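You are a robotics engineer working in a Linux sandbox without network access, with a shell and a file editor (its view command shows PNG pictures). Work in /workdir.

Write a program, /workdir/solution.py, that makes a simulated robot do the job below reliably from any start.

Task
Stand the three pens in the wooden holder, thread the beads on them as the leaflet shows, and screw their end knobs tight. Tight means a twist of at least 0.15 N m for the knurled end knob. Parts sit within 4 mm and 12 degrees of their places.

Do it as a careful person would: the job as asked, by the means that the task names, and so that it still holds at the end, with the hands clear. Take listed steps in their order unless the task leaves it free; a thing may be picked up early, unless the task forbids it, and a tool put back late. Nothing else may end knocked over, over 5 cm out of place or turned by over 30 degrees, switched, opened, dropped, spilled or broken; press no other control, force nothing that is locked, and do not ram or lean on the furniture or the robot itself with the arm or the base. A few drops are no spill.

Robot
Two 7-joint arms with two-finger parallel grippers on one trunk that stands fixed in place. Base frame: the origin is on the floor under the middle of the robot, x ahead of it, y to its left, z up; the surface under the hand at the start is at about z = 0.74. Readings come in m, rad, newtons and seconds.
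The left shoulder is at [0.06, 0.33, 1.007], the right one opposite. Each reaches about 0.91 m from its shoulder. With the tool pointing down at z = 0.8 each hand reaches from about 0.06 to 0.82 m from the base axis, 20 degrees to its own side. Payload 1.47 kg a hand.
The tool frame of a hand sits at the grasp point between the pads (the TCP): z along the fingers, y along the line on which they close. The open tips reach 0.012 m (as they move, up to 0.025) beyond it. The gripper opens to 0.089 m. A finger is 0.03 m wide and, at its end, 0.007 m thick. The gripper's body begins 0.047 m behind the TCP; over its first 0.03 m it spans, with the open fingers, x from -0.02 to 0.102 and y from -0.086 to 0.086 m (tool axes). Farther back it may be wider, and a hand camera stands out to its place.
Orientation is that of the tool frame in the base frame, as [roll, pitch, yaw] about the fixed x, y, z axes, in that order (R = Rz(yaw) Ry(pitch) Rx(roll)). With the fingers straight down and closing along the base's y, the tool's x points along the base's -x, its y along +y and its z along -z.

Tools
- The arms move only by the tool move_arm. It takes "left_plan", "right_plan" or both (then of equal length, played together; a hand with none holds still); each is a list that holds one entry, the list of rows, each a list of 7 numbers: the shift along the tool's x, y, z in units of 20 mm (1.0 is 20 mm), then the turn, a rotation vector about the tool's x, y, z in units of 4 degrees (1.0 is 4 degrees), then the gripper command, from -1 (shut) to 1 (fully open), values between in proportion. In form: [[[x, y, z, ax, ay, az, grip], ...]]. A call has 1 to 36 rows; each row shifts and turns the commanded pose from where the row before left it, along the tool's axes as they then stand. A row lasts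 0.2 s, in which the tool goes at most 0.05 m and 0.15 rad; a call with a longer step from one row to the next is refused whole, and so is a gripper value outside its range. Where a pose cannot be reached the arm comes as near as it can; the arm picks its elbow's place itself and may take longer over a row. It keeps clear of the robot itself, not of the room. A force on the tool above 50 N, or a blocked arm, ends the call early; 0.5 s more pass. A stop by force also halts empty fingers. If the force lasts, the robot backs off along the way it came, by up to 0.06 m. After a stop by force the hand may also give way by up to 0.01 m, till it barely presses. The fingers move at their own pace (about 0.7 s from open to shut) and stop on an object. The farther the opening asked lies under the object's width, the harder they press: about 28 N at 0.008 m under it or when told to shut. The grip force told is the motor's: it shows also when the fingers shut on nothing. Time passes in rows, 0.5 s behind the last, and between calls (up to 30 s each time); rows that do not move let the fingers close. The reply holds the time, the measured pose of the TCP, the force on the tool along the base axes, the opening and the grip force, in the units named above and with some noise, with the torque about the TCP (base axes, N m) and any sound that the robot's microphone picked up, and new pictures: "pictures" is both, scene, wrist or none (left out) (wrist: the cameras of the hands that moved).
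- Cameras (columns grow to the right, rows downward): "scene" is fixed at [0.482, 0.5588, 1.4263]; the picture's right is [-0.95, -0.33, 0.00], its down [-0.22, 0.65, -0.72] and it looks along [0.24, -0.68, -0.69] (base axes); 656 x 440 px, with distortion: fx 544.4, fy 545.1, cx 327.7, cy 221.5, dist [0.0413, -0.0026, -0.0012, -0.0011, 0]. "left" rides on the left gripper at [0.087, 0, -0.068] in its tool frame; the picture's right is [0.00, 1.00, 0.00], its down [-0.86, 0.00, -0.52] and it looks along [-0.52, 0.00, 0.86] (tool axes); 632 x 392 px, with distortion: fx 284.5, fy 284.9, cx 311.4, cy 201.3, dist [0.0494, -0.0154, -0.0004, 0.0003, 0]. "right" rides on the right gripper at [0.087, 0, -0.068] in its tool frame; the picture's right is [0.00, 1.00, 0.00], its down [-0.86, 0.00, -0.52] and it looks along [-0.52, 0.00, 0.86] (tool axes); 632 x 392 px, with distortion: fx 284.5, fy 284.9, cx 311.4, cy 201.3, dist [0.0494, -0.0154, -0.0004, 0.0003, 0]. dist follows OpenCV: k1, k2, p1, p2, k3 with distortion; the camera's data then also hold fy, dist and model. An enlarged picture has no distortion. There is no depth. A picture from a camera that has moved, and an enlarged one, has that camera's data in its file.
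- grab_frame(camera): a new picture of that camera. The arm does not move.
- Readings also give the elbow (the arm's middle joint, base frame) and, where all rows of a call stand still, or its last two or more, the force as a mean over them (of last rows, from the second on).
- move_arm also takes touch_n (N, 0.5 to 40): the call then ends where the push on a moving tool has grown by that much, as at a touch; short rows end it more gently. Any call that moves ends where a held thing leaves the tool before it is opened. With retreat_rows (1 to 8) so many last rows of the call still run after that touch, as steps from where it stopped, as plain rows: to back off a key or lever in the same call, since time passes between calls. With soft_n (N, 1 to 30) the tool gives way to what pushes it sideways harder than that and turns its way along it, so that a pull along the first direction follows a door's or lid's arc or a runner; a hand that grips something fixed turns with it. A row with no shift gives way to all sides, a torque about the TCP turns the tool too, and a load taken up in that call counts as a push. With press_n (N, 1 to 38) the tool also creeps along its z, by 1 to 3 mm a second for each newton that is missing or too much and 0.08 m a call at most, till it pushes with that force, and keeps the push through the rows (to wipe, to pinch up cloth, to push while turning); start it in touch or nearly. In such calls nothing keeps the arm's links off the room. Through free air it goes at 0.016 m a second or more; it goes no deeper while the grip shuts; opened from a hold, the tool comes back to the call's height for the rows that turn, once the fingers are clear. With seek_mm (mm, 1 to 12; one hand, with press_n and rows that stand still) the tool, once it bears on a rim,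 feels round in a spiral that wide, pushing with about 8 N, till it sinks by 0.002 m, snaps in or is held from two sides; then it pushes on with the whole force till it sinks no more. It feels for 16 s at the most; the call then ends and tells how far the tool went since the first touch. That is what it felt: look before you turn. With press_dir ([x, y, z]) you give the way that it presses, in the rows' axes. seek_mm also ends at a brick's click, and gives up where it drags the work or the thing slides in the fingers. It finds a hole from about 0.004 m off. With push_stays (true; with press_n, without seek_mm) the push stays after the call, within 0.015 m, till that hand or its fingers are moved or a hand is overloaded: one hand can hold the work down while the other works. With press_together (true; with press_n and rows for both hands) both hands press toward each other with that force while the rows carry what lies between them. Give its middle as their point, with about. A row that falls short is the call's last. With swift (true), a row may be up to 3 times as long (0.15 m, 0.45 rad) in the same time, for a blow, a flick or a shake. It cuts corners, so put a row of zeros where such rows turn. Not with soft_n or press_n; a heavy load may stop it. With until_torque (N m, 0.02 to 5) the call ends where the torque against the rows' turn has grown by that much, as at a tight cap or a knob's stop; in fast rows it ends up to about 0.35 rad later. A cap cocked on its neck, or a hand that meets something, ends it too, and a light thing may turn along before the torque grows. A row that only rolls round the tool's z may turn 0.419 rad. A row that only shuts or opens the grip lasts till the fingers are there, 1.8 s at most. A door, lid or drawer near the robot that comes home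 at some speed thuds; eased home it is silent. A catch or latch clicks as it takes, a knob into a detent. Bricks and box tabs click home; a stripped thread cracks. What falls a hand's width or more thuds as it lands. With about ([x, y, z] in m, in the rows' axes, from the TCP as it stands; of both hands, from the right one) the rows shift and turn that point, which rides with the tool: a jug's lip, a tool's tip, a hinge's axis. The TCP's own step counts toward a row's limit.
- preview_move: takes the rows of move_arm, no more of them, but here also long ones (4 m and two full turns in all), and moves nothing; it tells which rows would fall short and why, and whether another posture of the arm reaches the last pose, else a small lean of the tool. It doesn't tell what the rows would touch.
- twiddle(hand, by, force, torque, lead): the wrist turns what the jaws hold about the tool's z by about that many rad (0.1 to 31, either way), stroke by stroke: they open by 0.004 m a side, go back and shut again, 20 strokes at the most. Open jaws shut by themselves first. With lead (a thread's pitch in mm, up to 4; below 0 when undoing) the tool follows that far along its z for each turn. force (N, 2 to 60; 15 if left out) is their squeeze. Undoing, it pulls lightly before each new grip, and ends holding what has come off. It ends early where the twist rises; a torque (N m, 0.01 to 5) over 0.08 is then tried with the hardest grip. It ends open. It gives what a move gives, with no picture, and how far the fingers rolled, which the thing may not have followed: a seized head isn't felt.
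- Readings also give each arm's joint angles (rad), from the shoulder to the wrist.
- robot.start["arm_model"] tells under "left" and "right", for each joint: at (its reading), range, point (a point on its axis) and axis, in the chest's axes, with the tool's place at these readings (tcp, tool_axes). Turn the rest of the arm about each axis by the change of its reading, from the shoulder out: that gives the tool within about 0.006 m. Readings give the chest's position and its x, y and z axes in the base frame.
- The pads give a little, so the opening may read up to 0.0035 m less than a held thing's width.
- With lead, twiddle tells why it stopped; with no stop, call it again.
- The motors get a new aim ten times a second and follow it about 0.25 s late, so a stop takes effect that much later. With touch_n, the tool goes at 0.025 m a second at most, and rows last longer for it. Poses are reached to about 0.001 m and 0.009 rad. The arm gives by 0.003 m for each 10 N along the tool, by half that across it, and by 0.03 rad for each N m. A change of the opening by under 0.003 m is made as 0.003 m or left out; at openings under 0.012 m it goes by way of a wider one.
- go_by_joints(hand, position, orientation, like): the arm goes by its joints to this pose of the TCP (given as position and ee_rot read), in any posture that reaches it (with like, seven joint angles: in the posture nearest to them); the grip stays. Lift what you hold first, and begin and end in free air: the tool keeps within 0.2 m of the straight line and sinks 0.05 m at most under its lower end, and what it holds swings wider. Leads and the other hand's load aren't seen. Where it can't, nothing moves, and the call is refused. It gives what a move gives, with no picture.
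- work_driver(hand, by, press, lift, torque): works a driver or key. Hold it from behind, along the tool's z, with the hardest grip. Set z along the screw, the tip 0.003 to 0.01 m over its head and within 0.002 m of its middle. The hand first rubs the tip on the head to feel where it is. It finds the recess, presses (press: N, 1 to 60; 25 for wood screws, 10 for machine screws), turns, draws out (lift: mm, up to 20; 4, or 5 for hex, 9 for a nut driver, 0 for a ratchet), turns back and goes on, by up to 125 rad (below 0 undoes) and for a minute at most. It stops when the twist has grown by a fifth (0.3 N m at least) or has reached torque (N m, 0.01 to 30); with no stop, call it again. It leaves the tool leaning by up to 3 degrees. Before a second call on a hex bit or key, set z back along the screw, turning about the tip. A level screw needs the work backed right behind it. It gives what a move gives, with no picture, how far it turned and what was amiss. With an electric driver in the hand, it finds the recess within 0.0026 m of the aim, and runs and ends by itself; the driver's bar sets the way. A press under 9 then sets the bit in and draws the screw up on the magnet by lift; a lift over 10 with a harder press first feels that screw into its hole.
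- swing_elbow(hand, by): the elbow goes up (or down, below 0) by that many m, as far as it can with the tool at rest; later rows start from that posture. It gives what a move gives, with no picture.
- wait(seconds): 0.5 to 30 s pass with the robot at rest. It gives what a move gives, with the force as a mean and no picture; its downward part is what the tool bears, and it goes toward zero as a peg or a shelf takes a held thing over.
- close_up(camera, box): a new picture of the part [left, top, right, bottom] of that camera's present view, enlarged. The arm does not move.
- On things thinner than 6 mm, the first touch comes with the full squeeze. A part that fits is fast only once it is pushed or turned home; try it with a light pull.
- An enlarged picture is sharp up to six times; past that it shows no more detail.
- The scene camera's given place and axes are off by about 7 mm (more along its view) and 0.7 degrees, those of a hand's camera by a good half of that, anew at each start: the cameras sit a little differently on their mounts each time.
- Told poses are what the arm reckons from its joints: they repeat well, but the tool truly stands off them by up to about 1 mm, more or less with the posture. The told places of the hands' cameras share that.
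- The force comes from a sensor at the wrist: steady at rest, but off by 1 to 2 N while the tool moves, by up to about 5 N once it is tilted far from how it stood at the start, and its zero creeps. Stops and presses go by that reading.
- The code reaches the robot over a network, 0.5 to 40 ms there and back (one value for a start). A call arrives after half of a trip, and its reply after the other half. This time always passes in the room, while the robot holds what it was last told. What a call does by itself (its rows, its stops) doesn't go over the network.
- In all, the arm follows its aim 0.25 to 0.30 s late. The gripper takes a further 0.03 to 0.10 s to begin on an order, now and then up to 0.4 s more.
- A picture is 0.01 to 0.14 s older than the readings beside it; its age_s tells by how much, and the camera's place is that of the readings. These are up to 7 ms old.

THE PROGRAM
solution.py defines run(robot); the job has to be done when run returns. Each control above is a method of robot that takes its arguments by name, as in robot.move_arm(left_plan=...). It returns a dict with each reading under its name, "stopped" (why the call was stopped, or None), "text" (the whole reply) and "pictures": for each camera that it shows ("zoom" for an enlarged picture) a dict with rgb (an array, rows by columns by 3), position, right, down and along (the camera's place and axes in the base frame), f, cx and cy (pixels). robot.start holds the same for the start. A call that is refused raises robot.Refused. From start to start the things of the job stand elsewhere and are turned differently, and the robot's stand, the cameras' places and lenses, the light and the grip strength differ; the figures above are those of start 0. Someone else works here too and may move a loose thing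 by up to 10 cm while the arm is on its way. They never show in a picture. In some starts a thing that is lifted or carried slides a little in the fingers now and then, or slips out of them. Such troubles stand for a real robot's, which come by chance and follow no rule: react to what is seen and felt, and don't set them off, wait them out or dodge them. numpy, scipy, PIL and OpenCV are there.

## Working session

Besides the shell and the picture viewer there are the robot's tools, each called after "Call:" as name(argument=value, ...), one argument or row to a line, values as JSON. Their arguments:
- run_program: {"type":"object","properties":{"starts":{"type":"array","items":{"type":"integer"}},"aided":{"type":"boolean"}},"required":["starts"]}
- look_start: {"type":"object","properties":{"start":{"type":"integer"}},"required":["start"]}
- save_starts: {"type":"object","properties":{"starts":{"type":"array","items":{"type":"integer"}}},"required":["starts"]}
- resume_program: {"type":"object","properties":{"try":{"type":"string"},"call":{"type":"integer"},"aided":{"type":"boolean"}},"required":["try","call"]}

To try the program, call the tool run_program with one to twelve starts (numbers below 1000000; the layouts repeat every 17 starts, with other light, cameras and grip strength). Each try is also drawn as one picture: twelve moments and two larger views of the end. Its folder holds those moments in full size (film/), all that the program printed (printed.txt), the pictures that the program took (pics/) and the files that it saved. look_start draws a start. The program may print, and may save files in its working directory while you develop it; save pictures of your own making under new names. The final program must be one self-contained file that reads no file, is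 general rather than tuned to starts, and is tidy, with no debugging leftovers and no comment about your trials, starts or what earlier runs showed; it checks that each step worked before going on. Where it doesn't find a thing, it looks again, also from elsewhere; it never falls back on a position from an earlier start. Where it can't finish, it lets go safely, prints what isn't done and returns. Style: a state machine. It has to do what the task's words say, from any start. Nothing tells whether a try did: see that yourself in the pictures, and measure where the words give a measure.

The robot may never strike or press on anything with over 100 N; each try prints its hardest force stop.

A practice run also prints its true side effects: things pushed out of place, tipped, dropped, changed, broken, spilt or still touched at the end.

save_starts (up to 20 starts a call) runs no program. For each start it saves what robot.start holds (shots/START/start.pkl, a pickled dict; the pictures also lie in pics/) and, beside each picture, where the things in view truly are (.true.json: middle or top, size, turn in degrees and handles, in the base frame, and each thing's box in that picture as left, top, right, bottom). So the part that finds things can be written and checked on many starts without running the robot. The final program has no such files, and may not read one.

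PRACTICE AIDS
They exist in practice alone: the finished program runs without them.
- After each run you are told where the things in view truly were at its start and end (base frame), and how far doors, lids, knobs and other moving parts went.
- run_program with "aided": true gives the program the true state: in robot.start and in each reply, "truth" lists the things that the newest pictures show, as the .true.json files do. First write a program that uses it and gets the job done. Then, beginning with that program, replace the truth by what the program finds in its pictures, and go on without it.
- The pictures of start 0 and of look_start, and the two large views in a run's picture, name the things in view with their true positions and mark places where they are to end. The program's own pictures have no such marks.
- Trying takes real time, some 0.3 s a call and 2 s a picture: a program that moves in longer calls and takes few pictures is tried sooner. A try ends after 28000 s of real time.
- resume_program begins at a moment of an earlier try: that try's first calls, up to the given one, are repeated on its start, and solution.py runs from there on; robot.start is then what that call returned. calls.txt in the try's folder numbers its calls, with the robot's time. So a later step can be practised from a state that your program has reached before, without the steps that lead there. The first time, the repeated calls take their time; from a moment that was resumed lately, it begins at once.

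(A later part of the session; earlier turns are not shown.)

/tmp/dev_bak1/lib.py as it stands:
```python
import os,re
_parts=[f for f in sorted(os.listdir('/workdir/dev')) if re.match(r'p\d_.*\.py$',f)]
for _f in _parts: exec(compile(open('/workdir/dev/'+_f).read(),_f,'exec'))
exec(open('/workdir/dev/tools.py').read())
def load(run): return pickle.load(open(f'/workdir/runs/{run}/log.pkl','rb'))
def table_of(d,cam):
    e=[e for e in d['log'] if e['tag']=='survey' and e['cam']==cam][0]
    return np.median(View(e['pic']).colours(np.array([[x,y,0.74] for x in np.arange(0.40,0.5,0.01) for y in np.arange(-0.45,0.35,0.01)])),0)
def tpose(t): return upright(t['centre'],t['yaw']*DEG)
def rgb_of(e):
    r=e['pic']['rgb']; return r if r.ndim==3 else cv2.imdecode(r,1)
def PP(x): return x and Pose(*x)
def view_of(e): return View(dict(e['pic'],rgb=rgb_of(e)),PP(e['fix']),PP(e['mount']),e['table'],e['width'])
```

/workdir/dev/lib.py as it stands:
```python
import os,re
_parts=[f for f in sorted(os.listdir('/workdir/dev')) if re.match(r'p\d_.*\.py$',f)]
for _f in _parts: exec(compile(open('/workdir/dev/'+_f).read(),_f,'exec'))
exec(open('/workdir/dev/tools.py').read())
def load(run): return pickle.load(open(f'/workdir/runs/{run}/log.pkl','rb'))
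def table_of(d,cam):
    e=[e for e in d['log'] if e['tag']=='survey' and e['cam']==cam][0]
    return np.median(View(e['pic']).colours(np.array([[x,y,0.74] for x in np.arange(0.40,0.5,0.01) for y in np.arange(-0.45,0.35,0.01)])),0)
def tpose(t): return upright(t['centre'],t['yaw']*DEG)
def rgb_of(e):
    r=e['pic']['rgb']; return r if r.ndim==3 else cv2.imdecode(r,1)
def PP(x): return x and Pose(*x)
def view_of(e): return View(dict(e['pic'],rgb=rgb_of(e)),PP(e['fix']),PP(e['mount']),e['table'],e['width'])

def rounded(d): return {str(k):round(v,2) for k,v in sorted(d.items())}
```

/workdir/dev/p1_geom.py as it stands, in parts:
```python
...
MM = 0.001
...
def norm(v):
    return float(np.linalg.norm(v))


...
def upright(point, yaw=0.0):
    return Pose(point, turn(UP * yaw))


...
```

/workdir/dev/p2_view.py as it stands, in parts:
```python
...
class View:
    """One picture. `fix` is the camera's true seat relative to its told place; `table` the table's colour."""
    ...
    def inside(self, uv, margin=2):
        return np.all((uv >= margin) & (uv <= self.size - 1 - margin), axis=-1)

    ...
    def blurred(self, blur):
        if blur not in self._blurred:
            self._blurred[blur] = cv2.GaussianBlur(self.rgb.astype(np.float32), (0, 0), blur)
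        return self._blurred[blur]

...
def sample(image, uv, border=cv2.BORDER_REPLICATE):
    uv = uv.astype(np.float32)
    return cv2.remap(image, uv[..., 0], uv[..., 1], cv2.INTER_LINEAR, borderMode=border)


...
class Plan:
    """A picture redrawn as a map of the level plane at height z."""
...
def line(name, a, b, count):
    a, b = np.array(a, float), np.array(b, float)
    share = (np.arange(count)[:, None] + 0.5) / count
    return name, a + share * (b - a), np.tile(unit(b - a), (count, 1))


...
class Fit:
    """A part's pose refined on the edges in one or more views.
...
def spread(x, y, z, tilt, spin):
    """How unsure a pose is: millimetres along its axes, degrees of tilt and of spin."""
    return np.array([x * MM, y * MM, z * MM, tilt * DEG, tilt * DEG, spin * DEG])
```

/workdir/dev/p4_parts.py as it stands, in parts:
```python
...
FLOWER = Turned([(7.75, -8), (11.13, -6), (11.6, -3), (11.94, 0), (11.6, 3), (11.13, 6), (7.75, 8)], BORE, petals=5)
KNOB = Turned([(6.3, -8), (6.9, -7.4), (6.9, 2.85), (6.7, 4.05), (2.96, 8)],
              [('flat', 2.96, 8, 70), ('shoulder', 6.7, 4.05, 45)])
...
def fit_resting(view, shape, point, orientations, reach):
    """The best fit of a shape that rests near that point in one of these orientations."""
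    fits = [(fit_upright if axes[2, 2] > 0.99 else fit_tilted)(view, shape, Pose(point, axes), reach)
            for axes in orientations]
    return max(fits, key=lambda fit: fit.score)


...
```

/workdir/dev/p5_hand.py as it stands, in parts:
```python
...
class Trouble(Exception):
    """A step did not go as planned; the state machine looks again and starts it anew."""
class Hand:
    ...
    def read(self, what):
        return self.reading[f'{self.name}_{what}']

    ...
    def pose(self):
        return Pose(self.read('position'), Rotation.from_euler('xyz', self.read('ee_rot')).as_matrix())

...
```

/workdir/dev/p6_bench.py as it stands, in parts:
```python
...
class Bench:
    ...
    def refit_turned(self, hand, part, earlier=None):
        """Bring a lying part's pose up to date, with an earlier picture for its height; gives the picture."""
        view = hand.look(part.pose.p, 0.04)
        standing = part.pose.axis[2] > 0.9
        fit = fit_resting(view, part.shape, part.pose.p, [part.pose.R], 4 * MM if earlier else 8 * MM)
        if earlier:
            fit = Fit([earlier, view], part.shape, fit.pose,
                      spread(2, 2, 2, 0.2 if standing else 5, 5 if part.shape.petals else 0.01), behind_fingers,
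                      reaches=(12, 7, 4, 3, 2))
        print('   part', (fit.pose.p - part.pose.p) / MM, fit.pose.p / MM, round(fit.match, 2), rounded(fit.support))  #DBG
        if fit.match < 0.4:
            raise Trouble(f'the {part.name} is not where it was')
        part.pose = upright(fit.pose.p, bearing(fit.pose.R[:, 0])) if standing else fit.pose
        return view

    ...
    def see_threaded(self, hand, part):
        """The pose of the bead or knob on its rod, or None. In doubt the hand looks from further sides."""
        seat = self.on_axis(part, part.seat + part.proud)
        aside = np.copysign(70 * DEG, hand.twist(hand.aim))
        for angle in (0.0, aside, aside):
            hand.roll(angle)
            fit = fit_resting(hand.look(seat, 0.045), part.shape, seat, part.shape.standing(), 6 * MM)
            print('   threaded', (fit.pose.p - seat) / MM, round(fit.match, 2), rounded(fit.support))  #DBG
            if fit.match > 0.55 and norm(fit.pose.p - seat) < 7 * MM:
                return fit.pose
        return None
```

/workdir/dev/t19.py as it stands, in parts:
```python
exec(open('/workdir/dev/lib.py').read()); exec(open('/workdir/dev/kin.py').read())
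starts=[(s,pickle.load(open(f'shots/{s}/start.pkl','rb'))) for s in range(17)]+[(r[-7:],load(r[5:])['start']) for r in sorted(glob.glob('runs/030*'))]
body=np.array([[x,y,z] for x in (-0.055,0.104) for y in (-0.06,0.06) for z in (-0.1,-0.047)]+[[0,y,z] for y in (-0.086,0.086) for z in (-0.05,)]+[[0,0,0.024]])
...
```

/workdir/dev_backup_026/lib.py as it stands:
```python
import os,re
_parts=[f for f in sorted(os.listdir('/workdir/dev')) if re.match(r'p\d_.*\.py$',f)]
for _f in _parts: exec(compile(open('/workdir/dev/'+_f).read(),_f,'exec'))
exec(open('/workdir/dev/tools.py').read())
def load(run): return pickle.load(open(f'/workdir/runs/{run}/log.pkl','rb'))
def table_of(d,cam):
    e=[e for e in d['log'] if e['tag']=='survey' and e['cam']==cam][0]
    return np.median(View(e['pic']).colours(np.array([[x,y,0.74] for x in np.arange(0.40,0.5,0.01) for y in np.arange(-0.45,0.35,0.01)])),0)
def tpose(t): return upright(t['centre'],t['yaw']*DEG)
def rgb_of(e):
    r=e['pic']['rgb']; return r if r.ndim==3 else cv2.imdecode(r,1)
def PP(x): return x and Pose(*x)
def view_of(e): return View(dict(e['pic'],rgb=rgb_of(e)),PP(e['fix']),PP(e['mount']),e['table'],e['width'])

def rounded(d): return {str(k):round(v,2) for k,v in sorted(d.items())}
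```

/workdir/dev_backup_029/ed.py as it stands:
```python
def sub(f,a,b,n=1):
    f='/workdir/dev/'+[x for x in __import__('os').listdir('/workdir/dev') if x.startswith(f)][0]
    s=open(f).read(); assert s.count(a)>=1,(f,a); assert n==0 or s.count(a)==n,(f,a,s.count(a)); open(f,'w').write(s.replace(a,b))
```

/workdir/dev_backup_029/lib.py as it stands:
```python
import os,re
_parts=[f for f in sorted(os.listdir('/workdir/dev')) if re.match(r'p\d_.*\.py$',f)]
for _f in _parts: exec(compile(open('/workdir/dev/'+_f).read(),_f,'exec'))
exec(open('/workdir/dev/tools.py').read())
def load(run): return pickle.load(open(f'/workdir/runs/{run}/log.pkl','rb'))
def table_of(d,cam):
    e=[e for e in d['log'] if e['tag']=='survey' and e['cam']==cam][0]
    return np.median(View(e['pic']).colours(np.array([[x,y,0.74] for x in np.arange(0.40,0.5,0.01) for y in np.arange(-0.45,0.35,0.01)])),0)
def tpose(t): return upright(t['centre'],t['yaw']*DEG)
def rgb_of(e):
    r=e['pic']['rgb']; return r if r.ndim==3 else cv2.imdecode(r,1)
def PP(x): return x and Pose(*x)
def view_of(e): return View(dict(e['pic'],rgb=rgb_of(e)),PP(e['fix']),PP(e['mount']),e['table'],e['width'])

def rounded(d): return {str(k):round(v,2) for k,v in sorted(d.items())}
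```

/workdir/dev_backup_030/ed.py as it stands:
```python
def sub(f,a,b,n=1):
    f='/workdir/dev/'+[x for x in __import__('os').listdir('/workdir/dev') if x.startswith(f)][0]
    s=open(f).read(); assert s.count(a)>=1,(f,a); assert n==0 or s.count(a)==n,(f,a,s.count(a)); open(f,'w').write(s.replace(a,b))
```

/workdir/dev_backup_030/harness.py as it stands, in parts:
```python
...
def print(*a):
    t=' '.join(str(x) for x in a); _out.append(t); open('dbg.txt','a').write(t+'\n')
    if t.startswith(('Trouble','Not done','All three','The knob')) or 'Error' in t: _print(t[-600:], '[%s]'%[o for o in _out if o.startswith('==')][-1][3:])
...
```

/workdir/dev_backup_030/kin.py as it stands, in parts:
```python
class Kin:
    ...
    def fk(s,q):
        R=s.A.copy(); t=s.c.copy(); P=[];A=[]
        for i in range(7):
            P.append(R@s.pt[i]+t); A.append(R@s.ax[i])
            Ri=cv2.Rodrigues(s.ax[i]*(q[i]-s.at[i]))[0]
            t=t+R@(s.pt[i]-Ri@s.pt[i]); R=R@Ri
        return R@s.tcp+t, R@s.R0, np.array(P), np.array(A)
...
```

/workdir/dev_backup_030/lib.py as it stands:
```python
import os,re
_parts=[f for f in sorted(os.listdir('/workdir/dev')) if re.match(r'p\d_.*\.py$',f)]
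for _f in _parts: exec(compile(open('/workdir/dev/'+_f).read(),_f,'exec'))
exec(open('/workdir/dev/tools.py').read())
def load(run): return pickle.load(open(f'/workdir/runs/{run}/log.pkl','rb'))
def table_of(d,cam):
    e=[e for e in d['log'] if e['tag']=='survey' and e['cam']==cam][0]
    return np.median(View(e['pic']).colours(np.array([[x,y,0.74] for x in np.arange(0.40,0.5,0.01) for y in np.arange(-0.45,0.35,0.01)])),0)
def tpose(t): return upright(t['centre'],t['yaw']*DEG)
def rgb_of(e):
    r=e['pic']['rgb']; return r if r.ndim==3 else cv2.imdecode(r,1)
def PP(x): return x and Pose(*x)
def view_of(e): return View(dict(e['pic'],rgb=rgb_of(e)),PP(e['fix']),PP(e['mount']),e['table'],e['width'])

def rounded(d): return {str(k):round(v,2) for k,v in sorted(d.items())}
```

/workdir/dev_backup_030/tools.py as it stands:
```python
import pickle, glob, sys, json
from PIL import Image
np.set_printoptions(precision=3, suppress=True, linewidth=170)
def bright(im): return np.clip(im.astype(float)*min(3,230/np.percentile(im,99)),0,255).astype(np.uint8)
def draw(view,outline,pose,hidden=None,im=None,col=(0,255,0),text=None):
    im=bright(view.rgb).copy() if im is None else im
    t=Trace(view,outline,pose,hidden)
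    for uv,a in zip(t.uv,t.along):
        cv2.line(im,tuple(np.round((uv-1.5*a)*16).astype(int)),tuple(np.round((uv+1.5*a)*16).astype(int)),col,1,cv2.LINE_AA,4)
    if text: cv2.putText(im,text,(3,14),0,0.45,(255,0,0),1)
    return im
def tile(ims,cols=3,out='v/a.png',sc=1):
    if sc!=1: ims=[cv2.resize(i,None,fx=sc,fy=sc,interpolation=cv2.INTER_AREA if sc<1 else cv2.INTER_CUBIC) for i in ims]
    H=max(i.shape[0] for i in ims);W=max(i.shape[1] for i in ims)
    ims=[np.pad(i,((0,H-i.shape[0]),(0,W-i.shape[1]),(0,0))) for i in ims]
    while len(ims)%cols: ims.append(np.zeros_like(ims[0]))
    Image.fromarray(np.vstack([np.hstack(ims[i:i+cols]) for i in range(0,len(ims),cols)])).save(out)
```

```bash
cd /workdir && cat > dev/t27.py <<'E'
exec(open('/workdir/dev/lib.py').read())
ims=[]
for run,i in (('030_start18',138),('030_start31',143),('030_start17',137),('030_start24',162),('030_start29',88),('030_start19',145)):
    L=load(run)['log']; e=L[i]; v=view_of(e); sh=KNOB if 'knob' in e['part'] else FLOWER; pose=PP(e['pose'])
    f0=fit_resting(v,sh,pose.p,[pose.R],4*MM)
    f=Fit([view_of(L[i-1]),v],sh,f0.pose,spread(2,2,2,0.2,5 if sh.petals else 0.01),behind_fingers,reaches=(12,7,4,3,2))
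    t=min(e['truth'],key=lambda t:norm(t['centre']-pose.p))
    print(run,i,round(f0.match,2),round(f.match,2),round(f.share,2),f0.pose.p/MM,f.pose.p/MM,t['centre'])
    ims.append(draw(v,sh,f.pose,behind_fingers,draw(v,sh,f0.pose,behind_fingers,col=(255,0,0))))
tile(ims,3,sc=0.7)
E
python dev/t27.py
```

```text
030_start18 138 0.71 0.29 0.49 [613.533 214.686 751.015] [613.775 215.11  751.531] [0.615, 0.215, 0.752]
030_start31 143 0.77 0.32 0.48 [596.124 217.073 752.155] [596.261 216.633 752.429] [0.597, 0.217, 0.752]
030_start17 137 0.66 0.47 0.59 [645.647 208.644 753.902] [644.714 209.025 752.582] [0.645, 0.209, 0.752]
030_start24 162 0.83 0.49 0.59 [610.144 295.399 752.685] [610.325 295.684 752.901] [0.611, 0.296, 0.752]
030_start29 88 0.82 0.54 0.6 [ 764.988 -267.471  752.713] [ 765.161 -267.167  752.578] [0.765, -0.268, 0.752]
030_start19 145 0.12 0.11 0.12 [601.66  220.067 753.61 ] [601.456 220.134 753.412] [0.604, 0.19, 0.752]
```

View /workdir/v/a.png

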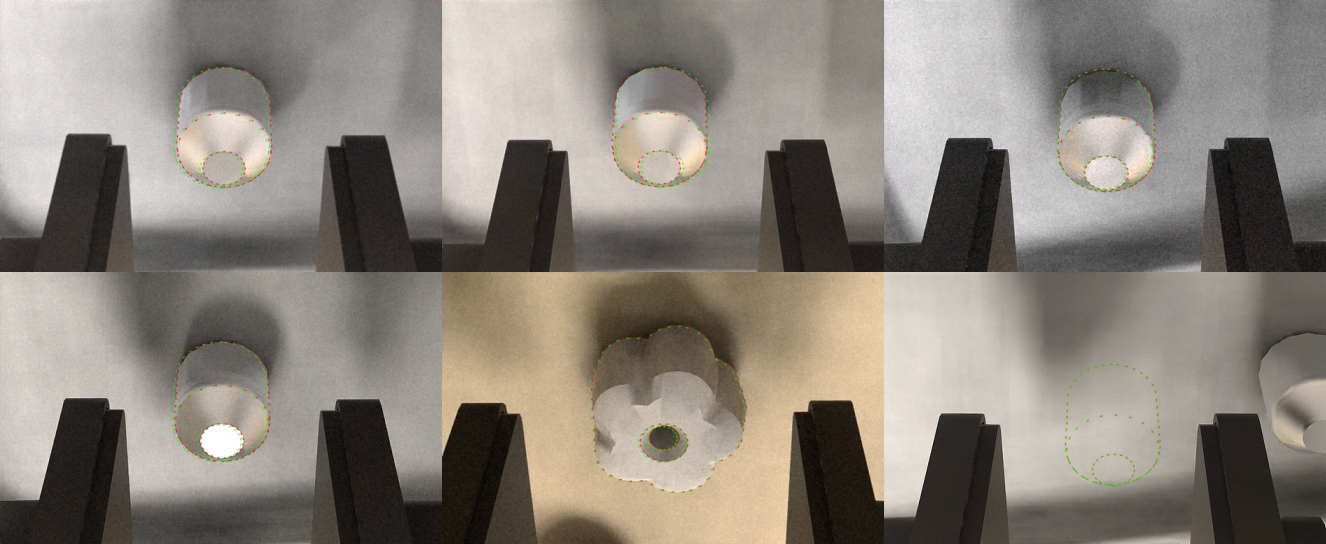

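```bash
cd /workdir && python - <<'E'
exec(open('dev/ed.py').read())
s=open('dev/p6_bench.py').read()
a=s.index("        fit = fit_resting(view, part.shape, part.pose.p, [part.pose.R]"); b=s.index("        part.pose = upright(fit.pose.p")
s=s[:a]+'''        fit = fit_resting(view, part.shape, part.pose.p, [part.pose.R], 4 * MM if earlier else 8 * MM)
        print('   part', (fit.pose.p - part.pose.p) / MM, fit.pose.p / MM, fit.pose.axis, round(fit.match, 2))  #DBG
        if fit.match < 0.4:
            raise Trouble(f'the {part.name} is not where it was')
        if earlier:
            unsure = spread(2, 2, 2, 0.2 if standing else 5, 5 if part.shape.petals else 0.01)
            fit = Fit([earlier, view], part.shape, fit.pose, unsure, behind_fingers, reaches=(12, 7, 4, 3, 2))
'''+s[b:]
open('dev/p6_bench.py','w').write(s)
sub('p6',"if fit.match > 0.55 and norm(fit.pose.p - seat) < 7 * MM:","if fit.match > 0.45 and norm(fit.pose.p - seat) < 8 * MM:")
E
grep -n -B12 -A14 "Trouble" runs/030_start29/dbg.txt | cut -c1-260; grep -h seated runs/030*/dbg.txt | cut -c1-120
```

```text
42-   seated None 14 [ 0.429 -0.094 12.815] [-0.3, -1.5, 1.8]
43-   standing [ 0.1   -0.645  0.858] {'barrel': 0.96, 'collar': 0.92, 'end': 0.3, 'rod': 0.91} [-0.076 -0.456 23.881] {'barrel': 0.69, 'collar': 0.31, 'end': 0.25, 'rod': 0.99}
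44-== 109 find_part pink pen t=175
45-   candidate [0.73  0.136 0.758] [0.684 0.138 0.757] [ 0.999 -0.053  0.009] {'barrel': 0.98, 'cone': 0.65, 'end': 0.99, 'rod': 0.9} 0.43
46-== 112 pick_pen pink pen t=180
47-   pen [0.865 0.117 1.416] {'barrel': 0.99, 'collar': 0.61, 'cone': 0.78, 'end': 0.87, 'rod': 0.93}
48-   pen [-0.767  0.111  0.374] {'barrel': 0.97, 'collar': 0.73, 'cone': 0.46, 'end': 0.79, 'rod': 0.9}
49-== 119 stand_pen pink pen t=189
50-   held pen [-1.151 -0.05  -1.073] [-0.1   -0.423 -0.12 ] {'barrel': 0.69, 'collar': 0.75, 'cone': 0.47, 'end': 0.85, 'rod': 0.87} 0.0137
51-   held pen [-0.407 -0.05  -1.103] [-0.021 -0.677 -0.193] {'barrel': 0.63, 'collar': 0.8, 'cone': 0.54, 'end': 0.82, 'rod': 0.81} 0.0137
52-   hole [-0.003  0.226  0.011] 0.95 24 [-0.237, 0.693, 0.353, 2.028, 1.269, 1.433, -2.642]
53-   seated the pose is out of r 14 [ 4.048 -1.436 20.909] [-2.5, -0.9, 3.9]
54:Trouble: left arm: the pose is out of reach.
55-== 131 recover pink pen t=207
56-   standing [0.231 0.102 0.594] {'barrel': 0.99, 'collar': 0.97, 'end': 0.45, 'rod': 0.93} [ 0.221  0.178 22.56 ] {'barrel': 0.71, 'collar': 0.14, 'end': 0.28, 'rod': 0.98}
57-== 141 find_part white round bead t=223
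58-   swing left [ 0.1  0.2  0.2  1.8 -0.   1.2 -1.4] [-0.  -0.1  0.   2.1  0.1  0.9 -0.5] [0.0931, 0.3281, 1.3031] [-0.6  0.3 -0.5]
59-   candidate [ 0.766 -0.266  0.754] [0.5, 0.9] [ 0.766 -0.267  0.752] [-0.002  0.001  1.   ]
60-   candidate [ 0.708 -0.318  0.754] [0.89, 0.66] [ 0.709 -0.318  0.754] [-0.004 -0.004  1.   ]
61-      tint [ 0.078 -0.065 -0.145] white 0.99
62-== 147 pick_turned white round bead t=230
63-   grasp right -14 [ 0.  0. 18.] [ 0.  0. -1.]
64-   part [-0.009 -0.263  0.277] [ 709.353 -317.833  753.994] {'bore': 0.99, 'flat': 0.73, 'mouth': 0.97, 'rim': 0.9}
65-   part [-0.174  0.002 -1.085] [ 709.179 -317.831  752.909] {'bore': 0.87, 'flat': 0.73, 'mouth': 0.79, 'rim': 0.73}
66-== 155 thread_bead white round bead t=241
67-   rod [-0.013 -0.809  0.004] {'edge': 0.99, 'rod': 0.98, 'top': 0.6}
68-   held [ 0.526  0.405 17.084] [-0.41  0.   17.99] [ 0.003  0.014 -1.   ] [0.86] 0.0189
   seated None 5 [-0.34  -0.474  5.887] [-0.2, -1.6, -0.8]
   seated None 14 [ 0.058  0.498 13.756] [0.2, -2.4, -0.5]
   seated stopped in row 8 (le 13 [ 0.524 -0.041 22.689] [0.5, -1.5, -0.8]
   seated stopped in row 8 (le 1 [ 0.315  0.669 22.489] [0.0, 0.1, 0.3]
   seated None 11 [-0.125  0.431 11.131] [0.3, -0.2, -0.2]
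   seated stopped in row 8 (le 0 [ 0.722 -0.287 22.058] [0.0, 0.0, -0.1]
   seated None 3 [-0.072 -0.392  3.632] [-0.6, 1.2, -0.4]
   seated None 0 [ 0.31  -0.365  0.287] [-0.7, 0.9, -0.4]
   seated None 1 [0.63  0.149 0.202] [-0.7, 1.4, 0.2]
   seated stopped in row 8 (le 3 [-0.183 -0.026 22.266] [1.4, 0.2, -0.7]
   seated stopped in row 8 (le 1 [ 0.491  0.771 21.961] [1.2, 0.1, -0.4]
   seated stopped in row 8 (le 2 [ 0.608 -0.424 22.722] [1.0, 0.0, -0.8]
   seated stopped in row 7 (le 0 [-0.037  0.057 23.52 ] [0.1, 0.5, -0.4]
   seated None 0 [-0.348 -0.361  0.101] [0.5, 0.0, 1.2]
   seated None 0 [-0.126  0.16   0.971] [0.0, 0.6, -0.6]
   seated None 2 [-0.46  -0.264  1.56 ] [-0.1, 0.2, -0.2]
   seated stopped in row 8 (le 2 [-0.285  0.279 22.222] [-0.3, 0.4, -0.4]
   seated None 1 [-0.152 -0.04   0.419] [-0.3, -0.1, -0.1]
   seated stopped in row 7 (le 2 [ 0.283  0.28  23.377] [0.8, 0.2, -0.3]
   seated stopped in row 7 (le 0 [ 0.061 -0.88  23.159] [0.8, 0.0, -0.6]
   seated stopped in row 8 (le 1 [ 0.682 -0.653 22.632] [0.9, -0.1, -0.2]
   seated stopped in row 8 (le 0 [-0.003  0.042 21.868] [-2.5, 0.5, -0.3]
   seated None 0 [-0.096 -0.012  0.374] [-2.7, 0.3, -0.2]
   seated stopped in row 14 (l 2 [0.067 0.336 5.085] [-2.1, 0.1, -2.2]
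   seated None 14 [-0.072 -0.306 14.394] [-0.4, -1.3, 1.6]
   seated None 14 [ 0.429 -0.094 12.815] [-0.3, -1.5, 1.8]
   seated the pose is out of r 14 [ 4.048 -1.436 20.909] [-2.5, -0.9, 3.9]
   seated None 0 [-0.668  0.052  0.749] [0.1, 0.2, 0.1]
   seated stopped in row 8 (le 2 [-0.104  0.962 21.993] [0.5, 0.5, 0.2]
   seated None 0 [ 0.177 -0.367  0.602] [0.2, 0.4, 0.0]
   seated stopped in row 8 (le 1 [ 0.607 -0.252 22.457] [0.3, 0.1, 0.1]
   seated None 0 [-0.4   -0.141  0.085] [0.3, 0.2, -0.1]
   seated None 3 [0.311 0.035 3.041] [0.5, -0.5, -0.2]
```

```bash
cd /workdir && sed -n 26,43p runs/030_start29/dbg.txt | cut -c1-200; python - <<'E'
exec(open('/workdir/dev/lib.py').read()); exec(open('/workdir/dev/kin.py').read())
d=load('030_start29'); K=Kin(d['start'],'left')
for n,tag,call,h,q,el,tcp,clock in d['joints']:
    if h=='left' and 119<=n<=134:
        p,R,P,A=K.fk(q); print(n,tag,call,q.round(2),np.array(tcp),'wrist',P[4],P[6],'axis',R[:,2],round(clock,1))
L=d['log']; print([(i,e['n'],e['tag']) for i,e in enumerate(L) if 119<=e['n']<=141])
for t in d['start']['truth']: print(t['name'],t['centre'],t['yaw']) if 'pen' in t['name'] or 'knob' in t['name'] else 0
print(PP(L[45]['holder']).p)
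E
ls runs/030_start29/film
```

```text
   hole [-0.146  0.174  0.011] 0.94 24 [-0.431, 0.541, 0.658, 2.396, 1.349, 1.216, -2.782]
   seated None 14 [-0.072 -0.306 14.394] [-0.4, -1.3, 1.6]
   standing [-0.251 -0.413  0.611] {'barrel': 0.91, 'collar': 0.92, 'end': 0.45, 'rod': 0.77} [-0.173 -0.778 24.373] {'barrel': 0.67, 'collar': 0.4, 'end': 0.37, 'rod': 0.89}
== 80 find_part teal pen t=135
   candidate [0.728 0.08  0.758] [0.681 0.081 0.757] [ 0.999 -0.044 -0.004] {'barrel': 0.76, 'cone': 0.75, 'end': 0.92, 'rod': 0.39} 0.41
== 83 pick_pen teal pen t=140
   pen [0.095 0.461 1.203] {'barrel': 0.97, 'collar': 0.64, 'cone': 0.73, 'end': 0.82, 'rod': 0.9}
   pen [0.104 0.297 0.178] {'barrel': 0.95, 'collar': 0.68, 'cone': 0.68, 'end': 0.79, 'rod': 0.87}
== 90 stand_pen teal pen t=149
   [call 93 ['left hand out of reach, approached as far as the arm can: row 1']]
   elbow left [0.1989, 0.4279, 1.2509] [0.1929, 0.385, 1.268] [-0.284  0.789  0.19 ]
   [call 96 ['left hand out of reach, approached as far as the arm can: row 1']]
   elbow left [0.2639, 0.4949, 1.1479] [0.2889, 0.362, 1.1951] [-0.154 -0.741  0.74 ]
   held pen [ 0.101  0.017 -1.132] [-0.105 -1.056  0.1  ] {'barrel': 0.95, 'collar': 0.73, 'cone': 0.71, 'end': 0.76, 'rod': 0.81} 0.0137
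   held pen [-0.837 -0.074 -0.58 ] [ 0.036 -0.049 -0.083] {'barrel': 0.76, 'collar': 0.71, 'cone': 0.68, 'end': 0.83, 'rod': 0.71} 0.0137
   hole [ 0.138  0.894 -0.   ] 0.99 12 [-0.037, 0.623, 0.164, 2.187, 1.415, 1.56, -2.787]
   seated None 14 [ 0.429 -0.094 12.815] [-0.3, -1.5, 1.8]
   standing [ 0.1   -0.645  0.858] {'barrel': 0.96, 'collar': 0.92, 'end': 0.3, 'rod': 0.91} [-0.076 -0.456 23.881] {'barrel': 0.69, 'collar': 0.31, 'end': 0.25, 'rod': 0.99}
119 pick_pen move_arm [ 0.34  1.19 -0.22  0.62  0.22  1.4   0.16] [0.738 0.136 0.815] wrist [0.677 0.152 1.066] [0.746 0.136 0.965] axis [-0.053 -0.001 -0.999] 189.1
120 stand_pen/come_sideways/travel move_arm [ 0.33  0.28  0.03  1.97 -0.01  0.88 -1.45] [0.55  0.147 0.87 ] wrist [0.479 0.175 1.117] [0.55  0.148 1.02 ] axis [ 0.002 -0.002 -1.   ] 193.3
121 stand_pen/come_sideways move_arm [-0.08  0.41  0.17  1.92  0.79  1.13 -2.21] [0.551 0.147 0.871] wrist [0.526 0.299 1.077] [0.577 0.249 0.977] axis [-0.173 -0.684 -0.709] 195.5
123 stand_pen move_arm [-0.33  0.82  0.26  1.72  1.12  1.63 -2.5 ] [0.55  0.147 0.871] wrist [0.565 0.396 0.941] [0.586 0.293 0.877] axis [-0.241 -0.97  -0.04 ] 197.7
125 stand_pen move_arm [-0.24  0.69  0.35  2.03  1.27  1.43 -2.64] [0.476 0.051 0.858] wrist [0.5   0.296 0.933] [0.512 0.196 0.863] axis [-0.243 -0.969 -0.037] 199.6
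128 stand_pen move_arm [-0.24  0.75  0.35  2.    1.26  1.44 -2.67] [0.477 0.053 0.843] wrist [0.503 0.299 0.916] [0.514 0.198 0.846] axis [-0.242 -0.97  -0.023] 200.9
129 stand_pen move_arm [-0.23  0.8   0.34  1.96  1.25  1.42 -2.7 ] [0.481 0.052 0.825] wrist [0.508 0.298 0.899] [0.518 0.198 0.828] axis [-0.241 -0.97  -0.028] 203.5
130 stand_pen/rock_pen move_arm [-0.23  0.8   0.34  1.96  1.25  1.42 -2.71] [0.481 0.052 0.826] wrist [0.509 0.297 0.899] [0.518 0.197 0.828] axis [-0.244 -0.969 -0.025] 204.5
131 stand_pen/rock_pen move_arm [-0.23  0.82  0.34  1.97  1.25  1.42 -2.7 ] [0.477 0.052 0.818] wrist [0.505 0.298 0.892] [0.513 0.198 0.821] axis [-0.24  -0.971 -0.02 ] 207.3
132 recover/withdraw move_arm [-0.3   0.83  0.26  1.9   1.15  1.54 -2.68] [0.494 0.121 0.82 ] wrist [0.52  0.366 0.893] [0.53  0.265 0.823] axis [-0.241 -0.97  -0.02 ] 209.3
133 recover/withdraw move_arm [-0.33  0.67  0.28  1.98  1.18  1.58 -2.6 ] [0.494 0.12  0.88 ] wrist [0.514 0.367 0.951] [0.529 0.265 0.884] axis [-0.241 -0.97  -0.021] 211.3
134 recover/withdraw move_arm [ 0.22  0.15  0.23  2.13 -0.04  0.86 -1.34] [0.494 0.12  0.88 ] wrist [0.426 0.157 1.127] [0.494 0.121 1.03 ] axis [ 0.003 -0.001 -1.   ] 214.7
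[(42, 122, 'stand_pen/track_holder'), (43, 124, 'stand_pen/measure_pen'), (44, 126, 'stand_pen/measure_pen'), (45, 127, 'stand_pen'), (46, 138, 'check_part/track_holder'), (47, 139, 'check_part/see_standing')]
wooden pen holder [0.779, -0.082, 0.761] -130.0
pink bead pen [0.754, 0.134, 0.758] -3.0
teal bead pen [0.751, 0.078, 0.758] -3.0
purple bead pen [0.757, 0.19, 0.758] -3.0
knurled end knob [0.655, 0.195, 0.752] 87.0
knurled end knob [0.652, 0.14, 0.752] 87.0
knurled end knob [0.649, 0.084, 0.752] 87.0
[0.419 0.02  0.782]
00_0s.png
01_41s.png
02_83s.png
03_122s.png
04_175s.png
05_247s.png
06_348s.png
07_482s.png
08_665s.png
09_783s.png
10_918s.png
11_1055s.png
```

```bash
cd /workdir && python - <<'E'
exec(open('/workdir/dev/lib.py').read())
L=load('030_start29')['log']
a=np.array(Image.open('runs/030_start29/film/04_175s.png').convert('RGB')); b=np.array(Image.open('runs/030_start29/film/05_247s.png').convert('RGB'))
i=[i for i,e in enumerate(L) if e['tag'].endswith('see_pen') and e['pic']['f']<400][-1]
tile([a,b,bright(rgb_of(L[i])),bright(rgb_of(L[46]))],2)
E
grep -n "^12[89]\|^13[01]" runs/030_start29/calls.txt
```

```text
128:128 200.9 s move_arm
129:129 203.5 s move_arm
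130:130 204.5 s move_arm
131:131 207.3 s move_arm
```

View /workdir/v/a.png

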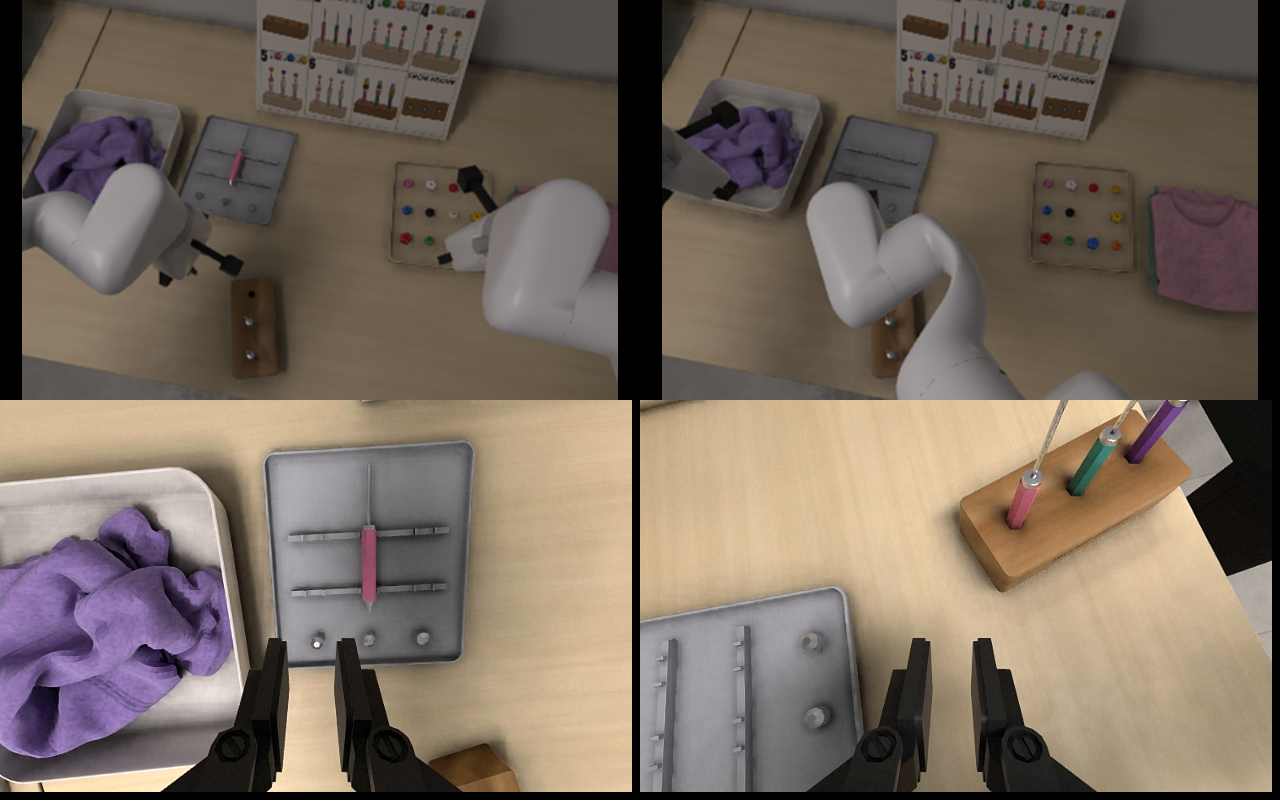

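```bash
cd /workdir && cat > dev/t28.py <<'E'
exec(open('/workdir/dev/lib.py').read())
L=load('030_start29')['log']
W=[i for i,e in enumerate(L) if e['cam']=='left' and e['pic']['f']<400]
print([(i,L[i]['n'],L[i]['tag'].split('/')[-1]) for i in W][:24])
ims=[]
for i in W[:12]:
    v=view_of(L[i]); p=Plan(v,float(sys.argv[1]),(0.35,0.05),(0.9,0.6),2*MM); im=bright(sample(v.blurred(0.7),p.uv).astype(np.uint8))*p.seen[...,None]
    im=np.ascontiguousarray(im.transpose(1,0,2)[::-1,::-1]).astype(np.uint8)
    for x in np.arange(0.4,0.9,0.1): cv2.line(im,(0,int((0.9-x)/0.002)),(275,int((0.9-x)/0.002)),(255,0,0),1)
    for y in np.arange(0.1,0.6,0.1): cv2.line(im,(int((0.6-y)/0.002),0),(int((0.6-y)/0.002),275),(255,0,0),1)
    cv2.putText(im,str(L[i]['n']),(3,14),0,0.5,(255,255,0),1); ims.append(im)
tile(ims,4,sc=1.1)
E
python dev/t28.py 0.85
```

```text
[(0, 3, 'survey'), (18, 53, 'see_pen'), (20, 56, 'refit_pen'), (21, 59, 'refit_pen'), (22, 64, 'track_holder'), (23, 67, 'measure_pen'), (24, 69, 'measure_pen'), (26, 76, 'track_holder'), (28, 82, 'see_pen'), (30, 85, 'refit_pen'), (31, 88, 'refit_pen'), (32, 94, 'track_holder'), (33, 97, 'measure_pen'), (34, 99, 'measure_pen'), (36, 106, 'track_holder'), (38, 111, 'see_pen'), (40, 114, 'refit_pen'), (41, 117, 'refit_pen'), (42, 122, 'track_holder'), (43, 124, 'measure_pen'), (44, 126, 'measure_pen'), (46, 138, 'track_holder'), (135, 377, 'track_holder'), (147, 485, 'track_holder')]
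```

View /workdir/v/a.png

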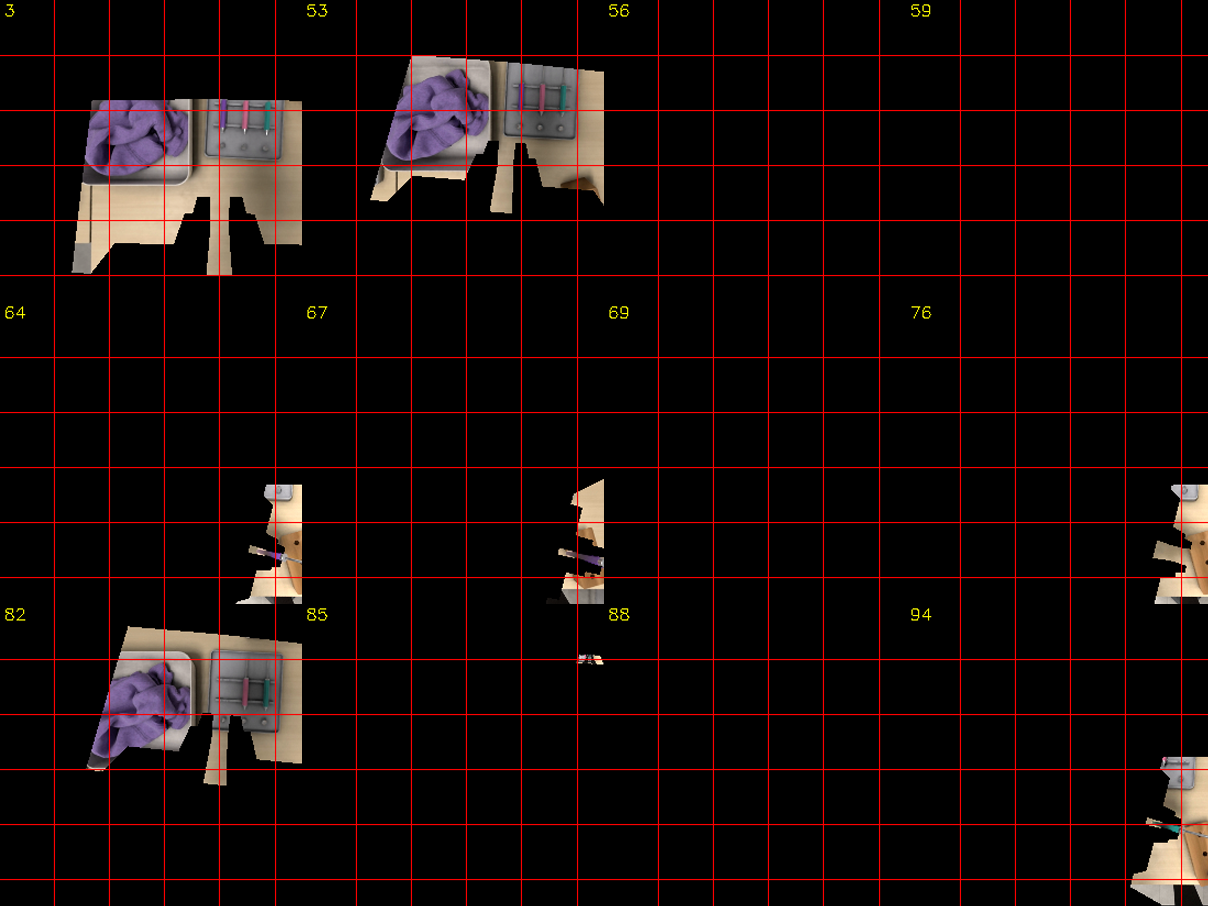

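```bash
cd /workdir && cat > dev/t28.py <<'E'
exec(open('/workdir/dev/lib.py').read())
L=load('030_start29')['log']
ims=[]
for z in (0.79,0.81,0.83):
  for i in (0,18,28,38):
    v=view_of(L[i]); p=Plan(v,z,(0.45,0.1),(0.9,0.55),1.5*MM); im=bright(sample(v.blurred(0.7),p.uv).astype(np.uint8))*p.seen[...,None]
    im=np.ascontiguousarray(im.transpose(1,0,2)[::-1,::-1]).astype(np.uint8)
    for x in np.arange(0.5,0.9,0.1): cv2.line(im,(0,int((0.9-x)/0.0015)),(300,int((0.9-x)/0.0015)),(255,0,0),1)
    for y in np.arange(0.2,0.6,0.1): cv2.line(im,(int((0.55-y)/0.0015),0),(int((0.55-y)/0.0015),300),(255,0,0),1)
    cv2.putText(im,'%d z%.2f'%(L[i]['n'],z),(3,14),0,0.5,(255,255,0),1); ims.append(im)
    if z==0.79: print(v.eye)
tile(ims,4,sc=1)
E
python dev/t28.py; cat shots/12/pics/*scene*.true.json | head -c 600; grep -il basket shots/12/pics/*.json runs/030_start29/printed.txt
```

```text
[0.589 0.199 1.088]
[0.698 0.22  1.047]
[0.754 0.19  1.046]
[0.754 0.19  1.045]
{"time_s": 0.0, "things": [{"name": "wooden pen holder", "centre": [0.779, -0.081, 0.761], "size": [0.17, 0.075, 0.042], "yaw": -130.0, "tilt": 0, "foot_top_z": [0.74, 0.782], "box": [297, 159, 398, 253]}, {"name": "pink bead pen", "centre": [0.754, 0.135, 0.758], "size": [0.012, 0.014, 0.14], "yaw": -3.0, "tilt": 90, "foot_top_z": [0.752, 0.764], "box": [214, 181, 229, 256]}, {"name": "white round bead", "centre": [0.709, -0.318, 0.752], "size": [0.019, 0.019, 0.016], "yaw": -86.0, "tilt": 0, "foot_top_z": [0.744, 0.76], "box": [478, 241, 489, 253]}, {"name": "red flower bead", "centre": [0.6
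```

View /workdir/v/a.png

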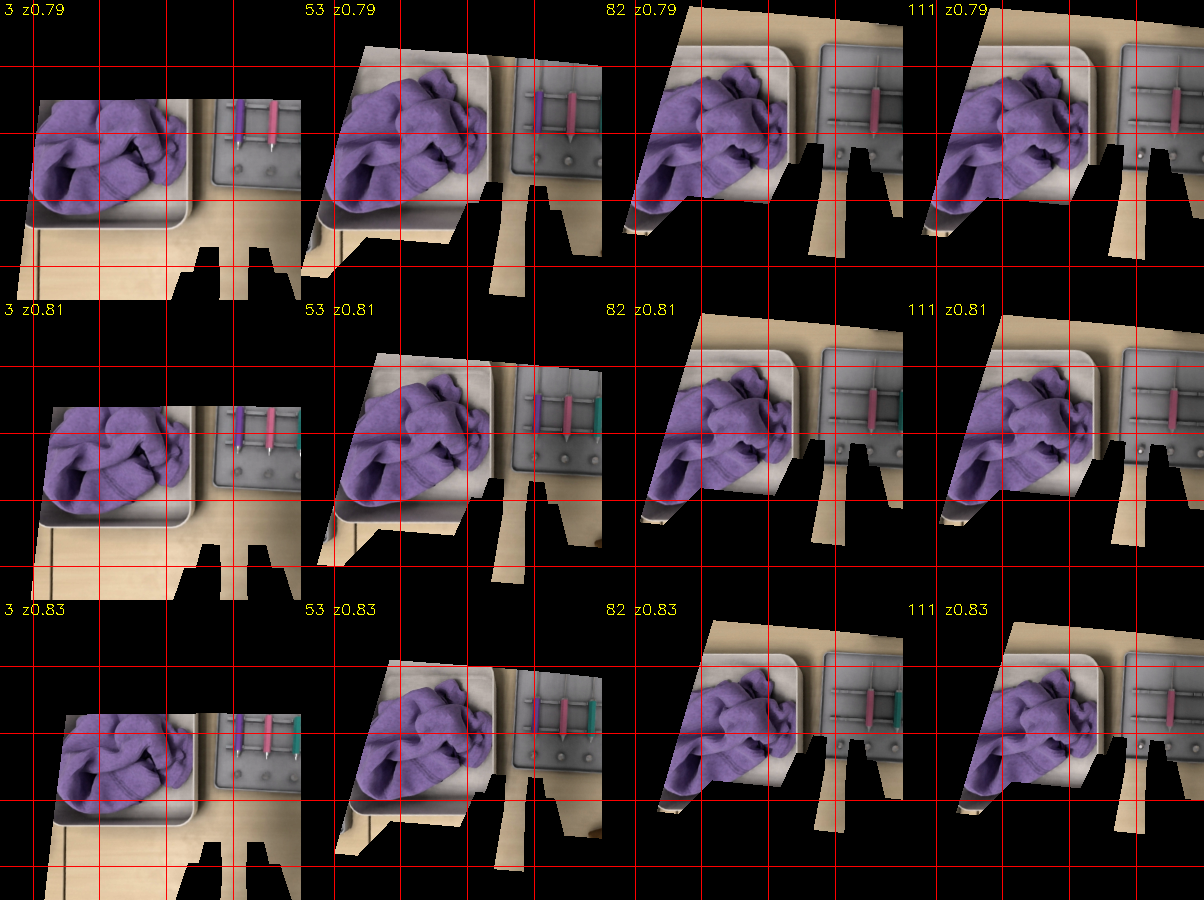

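```bash
cd /workdir && cat > dev/t29.py <<'E'
exec(open('/workdir/dev/lib.py').read())
ims=[]
for s in range(17):
    st=pickle.load(open(f'shots/{s}/start.pkl','rb'))
    v=View(st['pictures']['scene']); p=Plan(v,0.80,(0.3,-0.45),(0.9,0.55),3.3*MM); im=bright(sample(v.blurred(0.7),p.uv).astype(np.uint8))*v.inside(p.uv)[...,None]
    v2=View(st['pictures']['left']); p2=Plan(v2,0.80,(0.3,-0.45),(0.9,0.55),3.3*MM); m=p2.seen&~v.inside(p.uv)
    im=np.where(m[...,None],bright(sample(v2.blurred(0.7),p2.uv).astype(np.uint8)),im)
    im=np.ascontiguousarray(im.transpose(1,0,2)[::-1,::-1]).astype(np.uint8)
    for x in (0.5,0.6): cv2.line(im,(0,int((0.9-x)/0.0033)),(400,int((0.9-x)/0.0033)),(255,0,0),1)
    for y in (0.2,0.3,-0.2,-0.3): cv2.line(im,(int((0.55-y)/0.0033),0),(int((0.55-y)/0.0033),300),(255,0,0),1)
    cv2.putText(im,'%d'%s,(3,14),0,0.5,(255,255,0),1); ims.append(im)
tile(ims,4,sc=1)
E
python dev/t29.py
```

```text
(no output)
```

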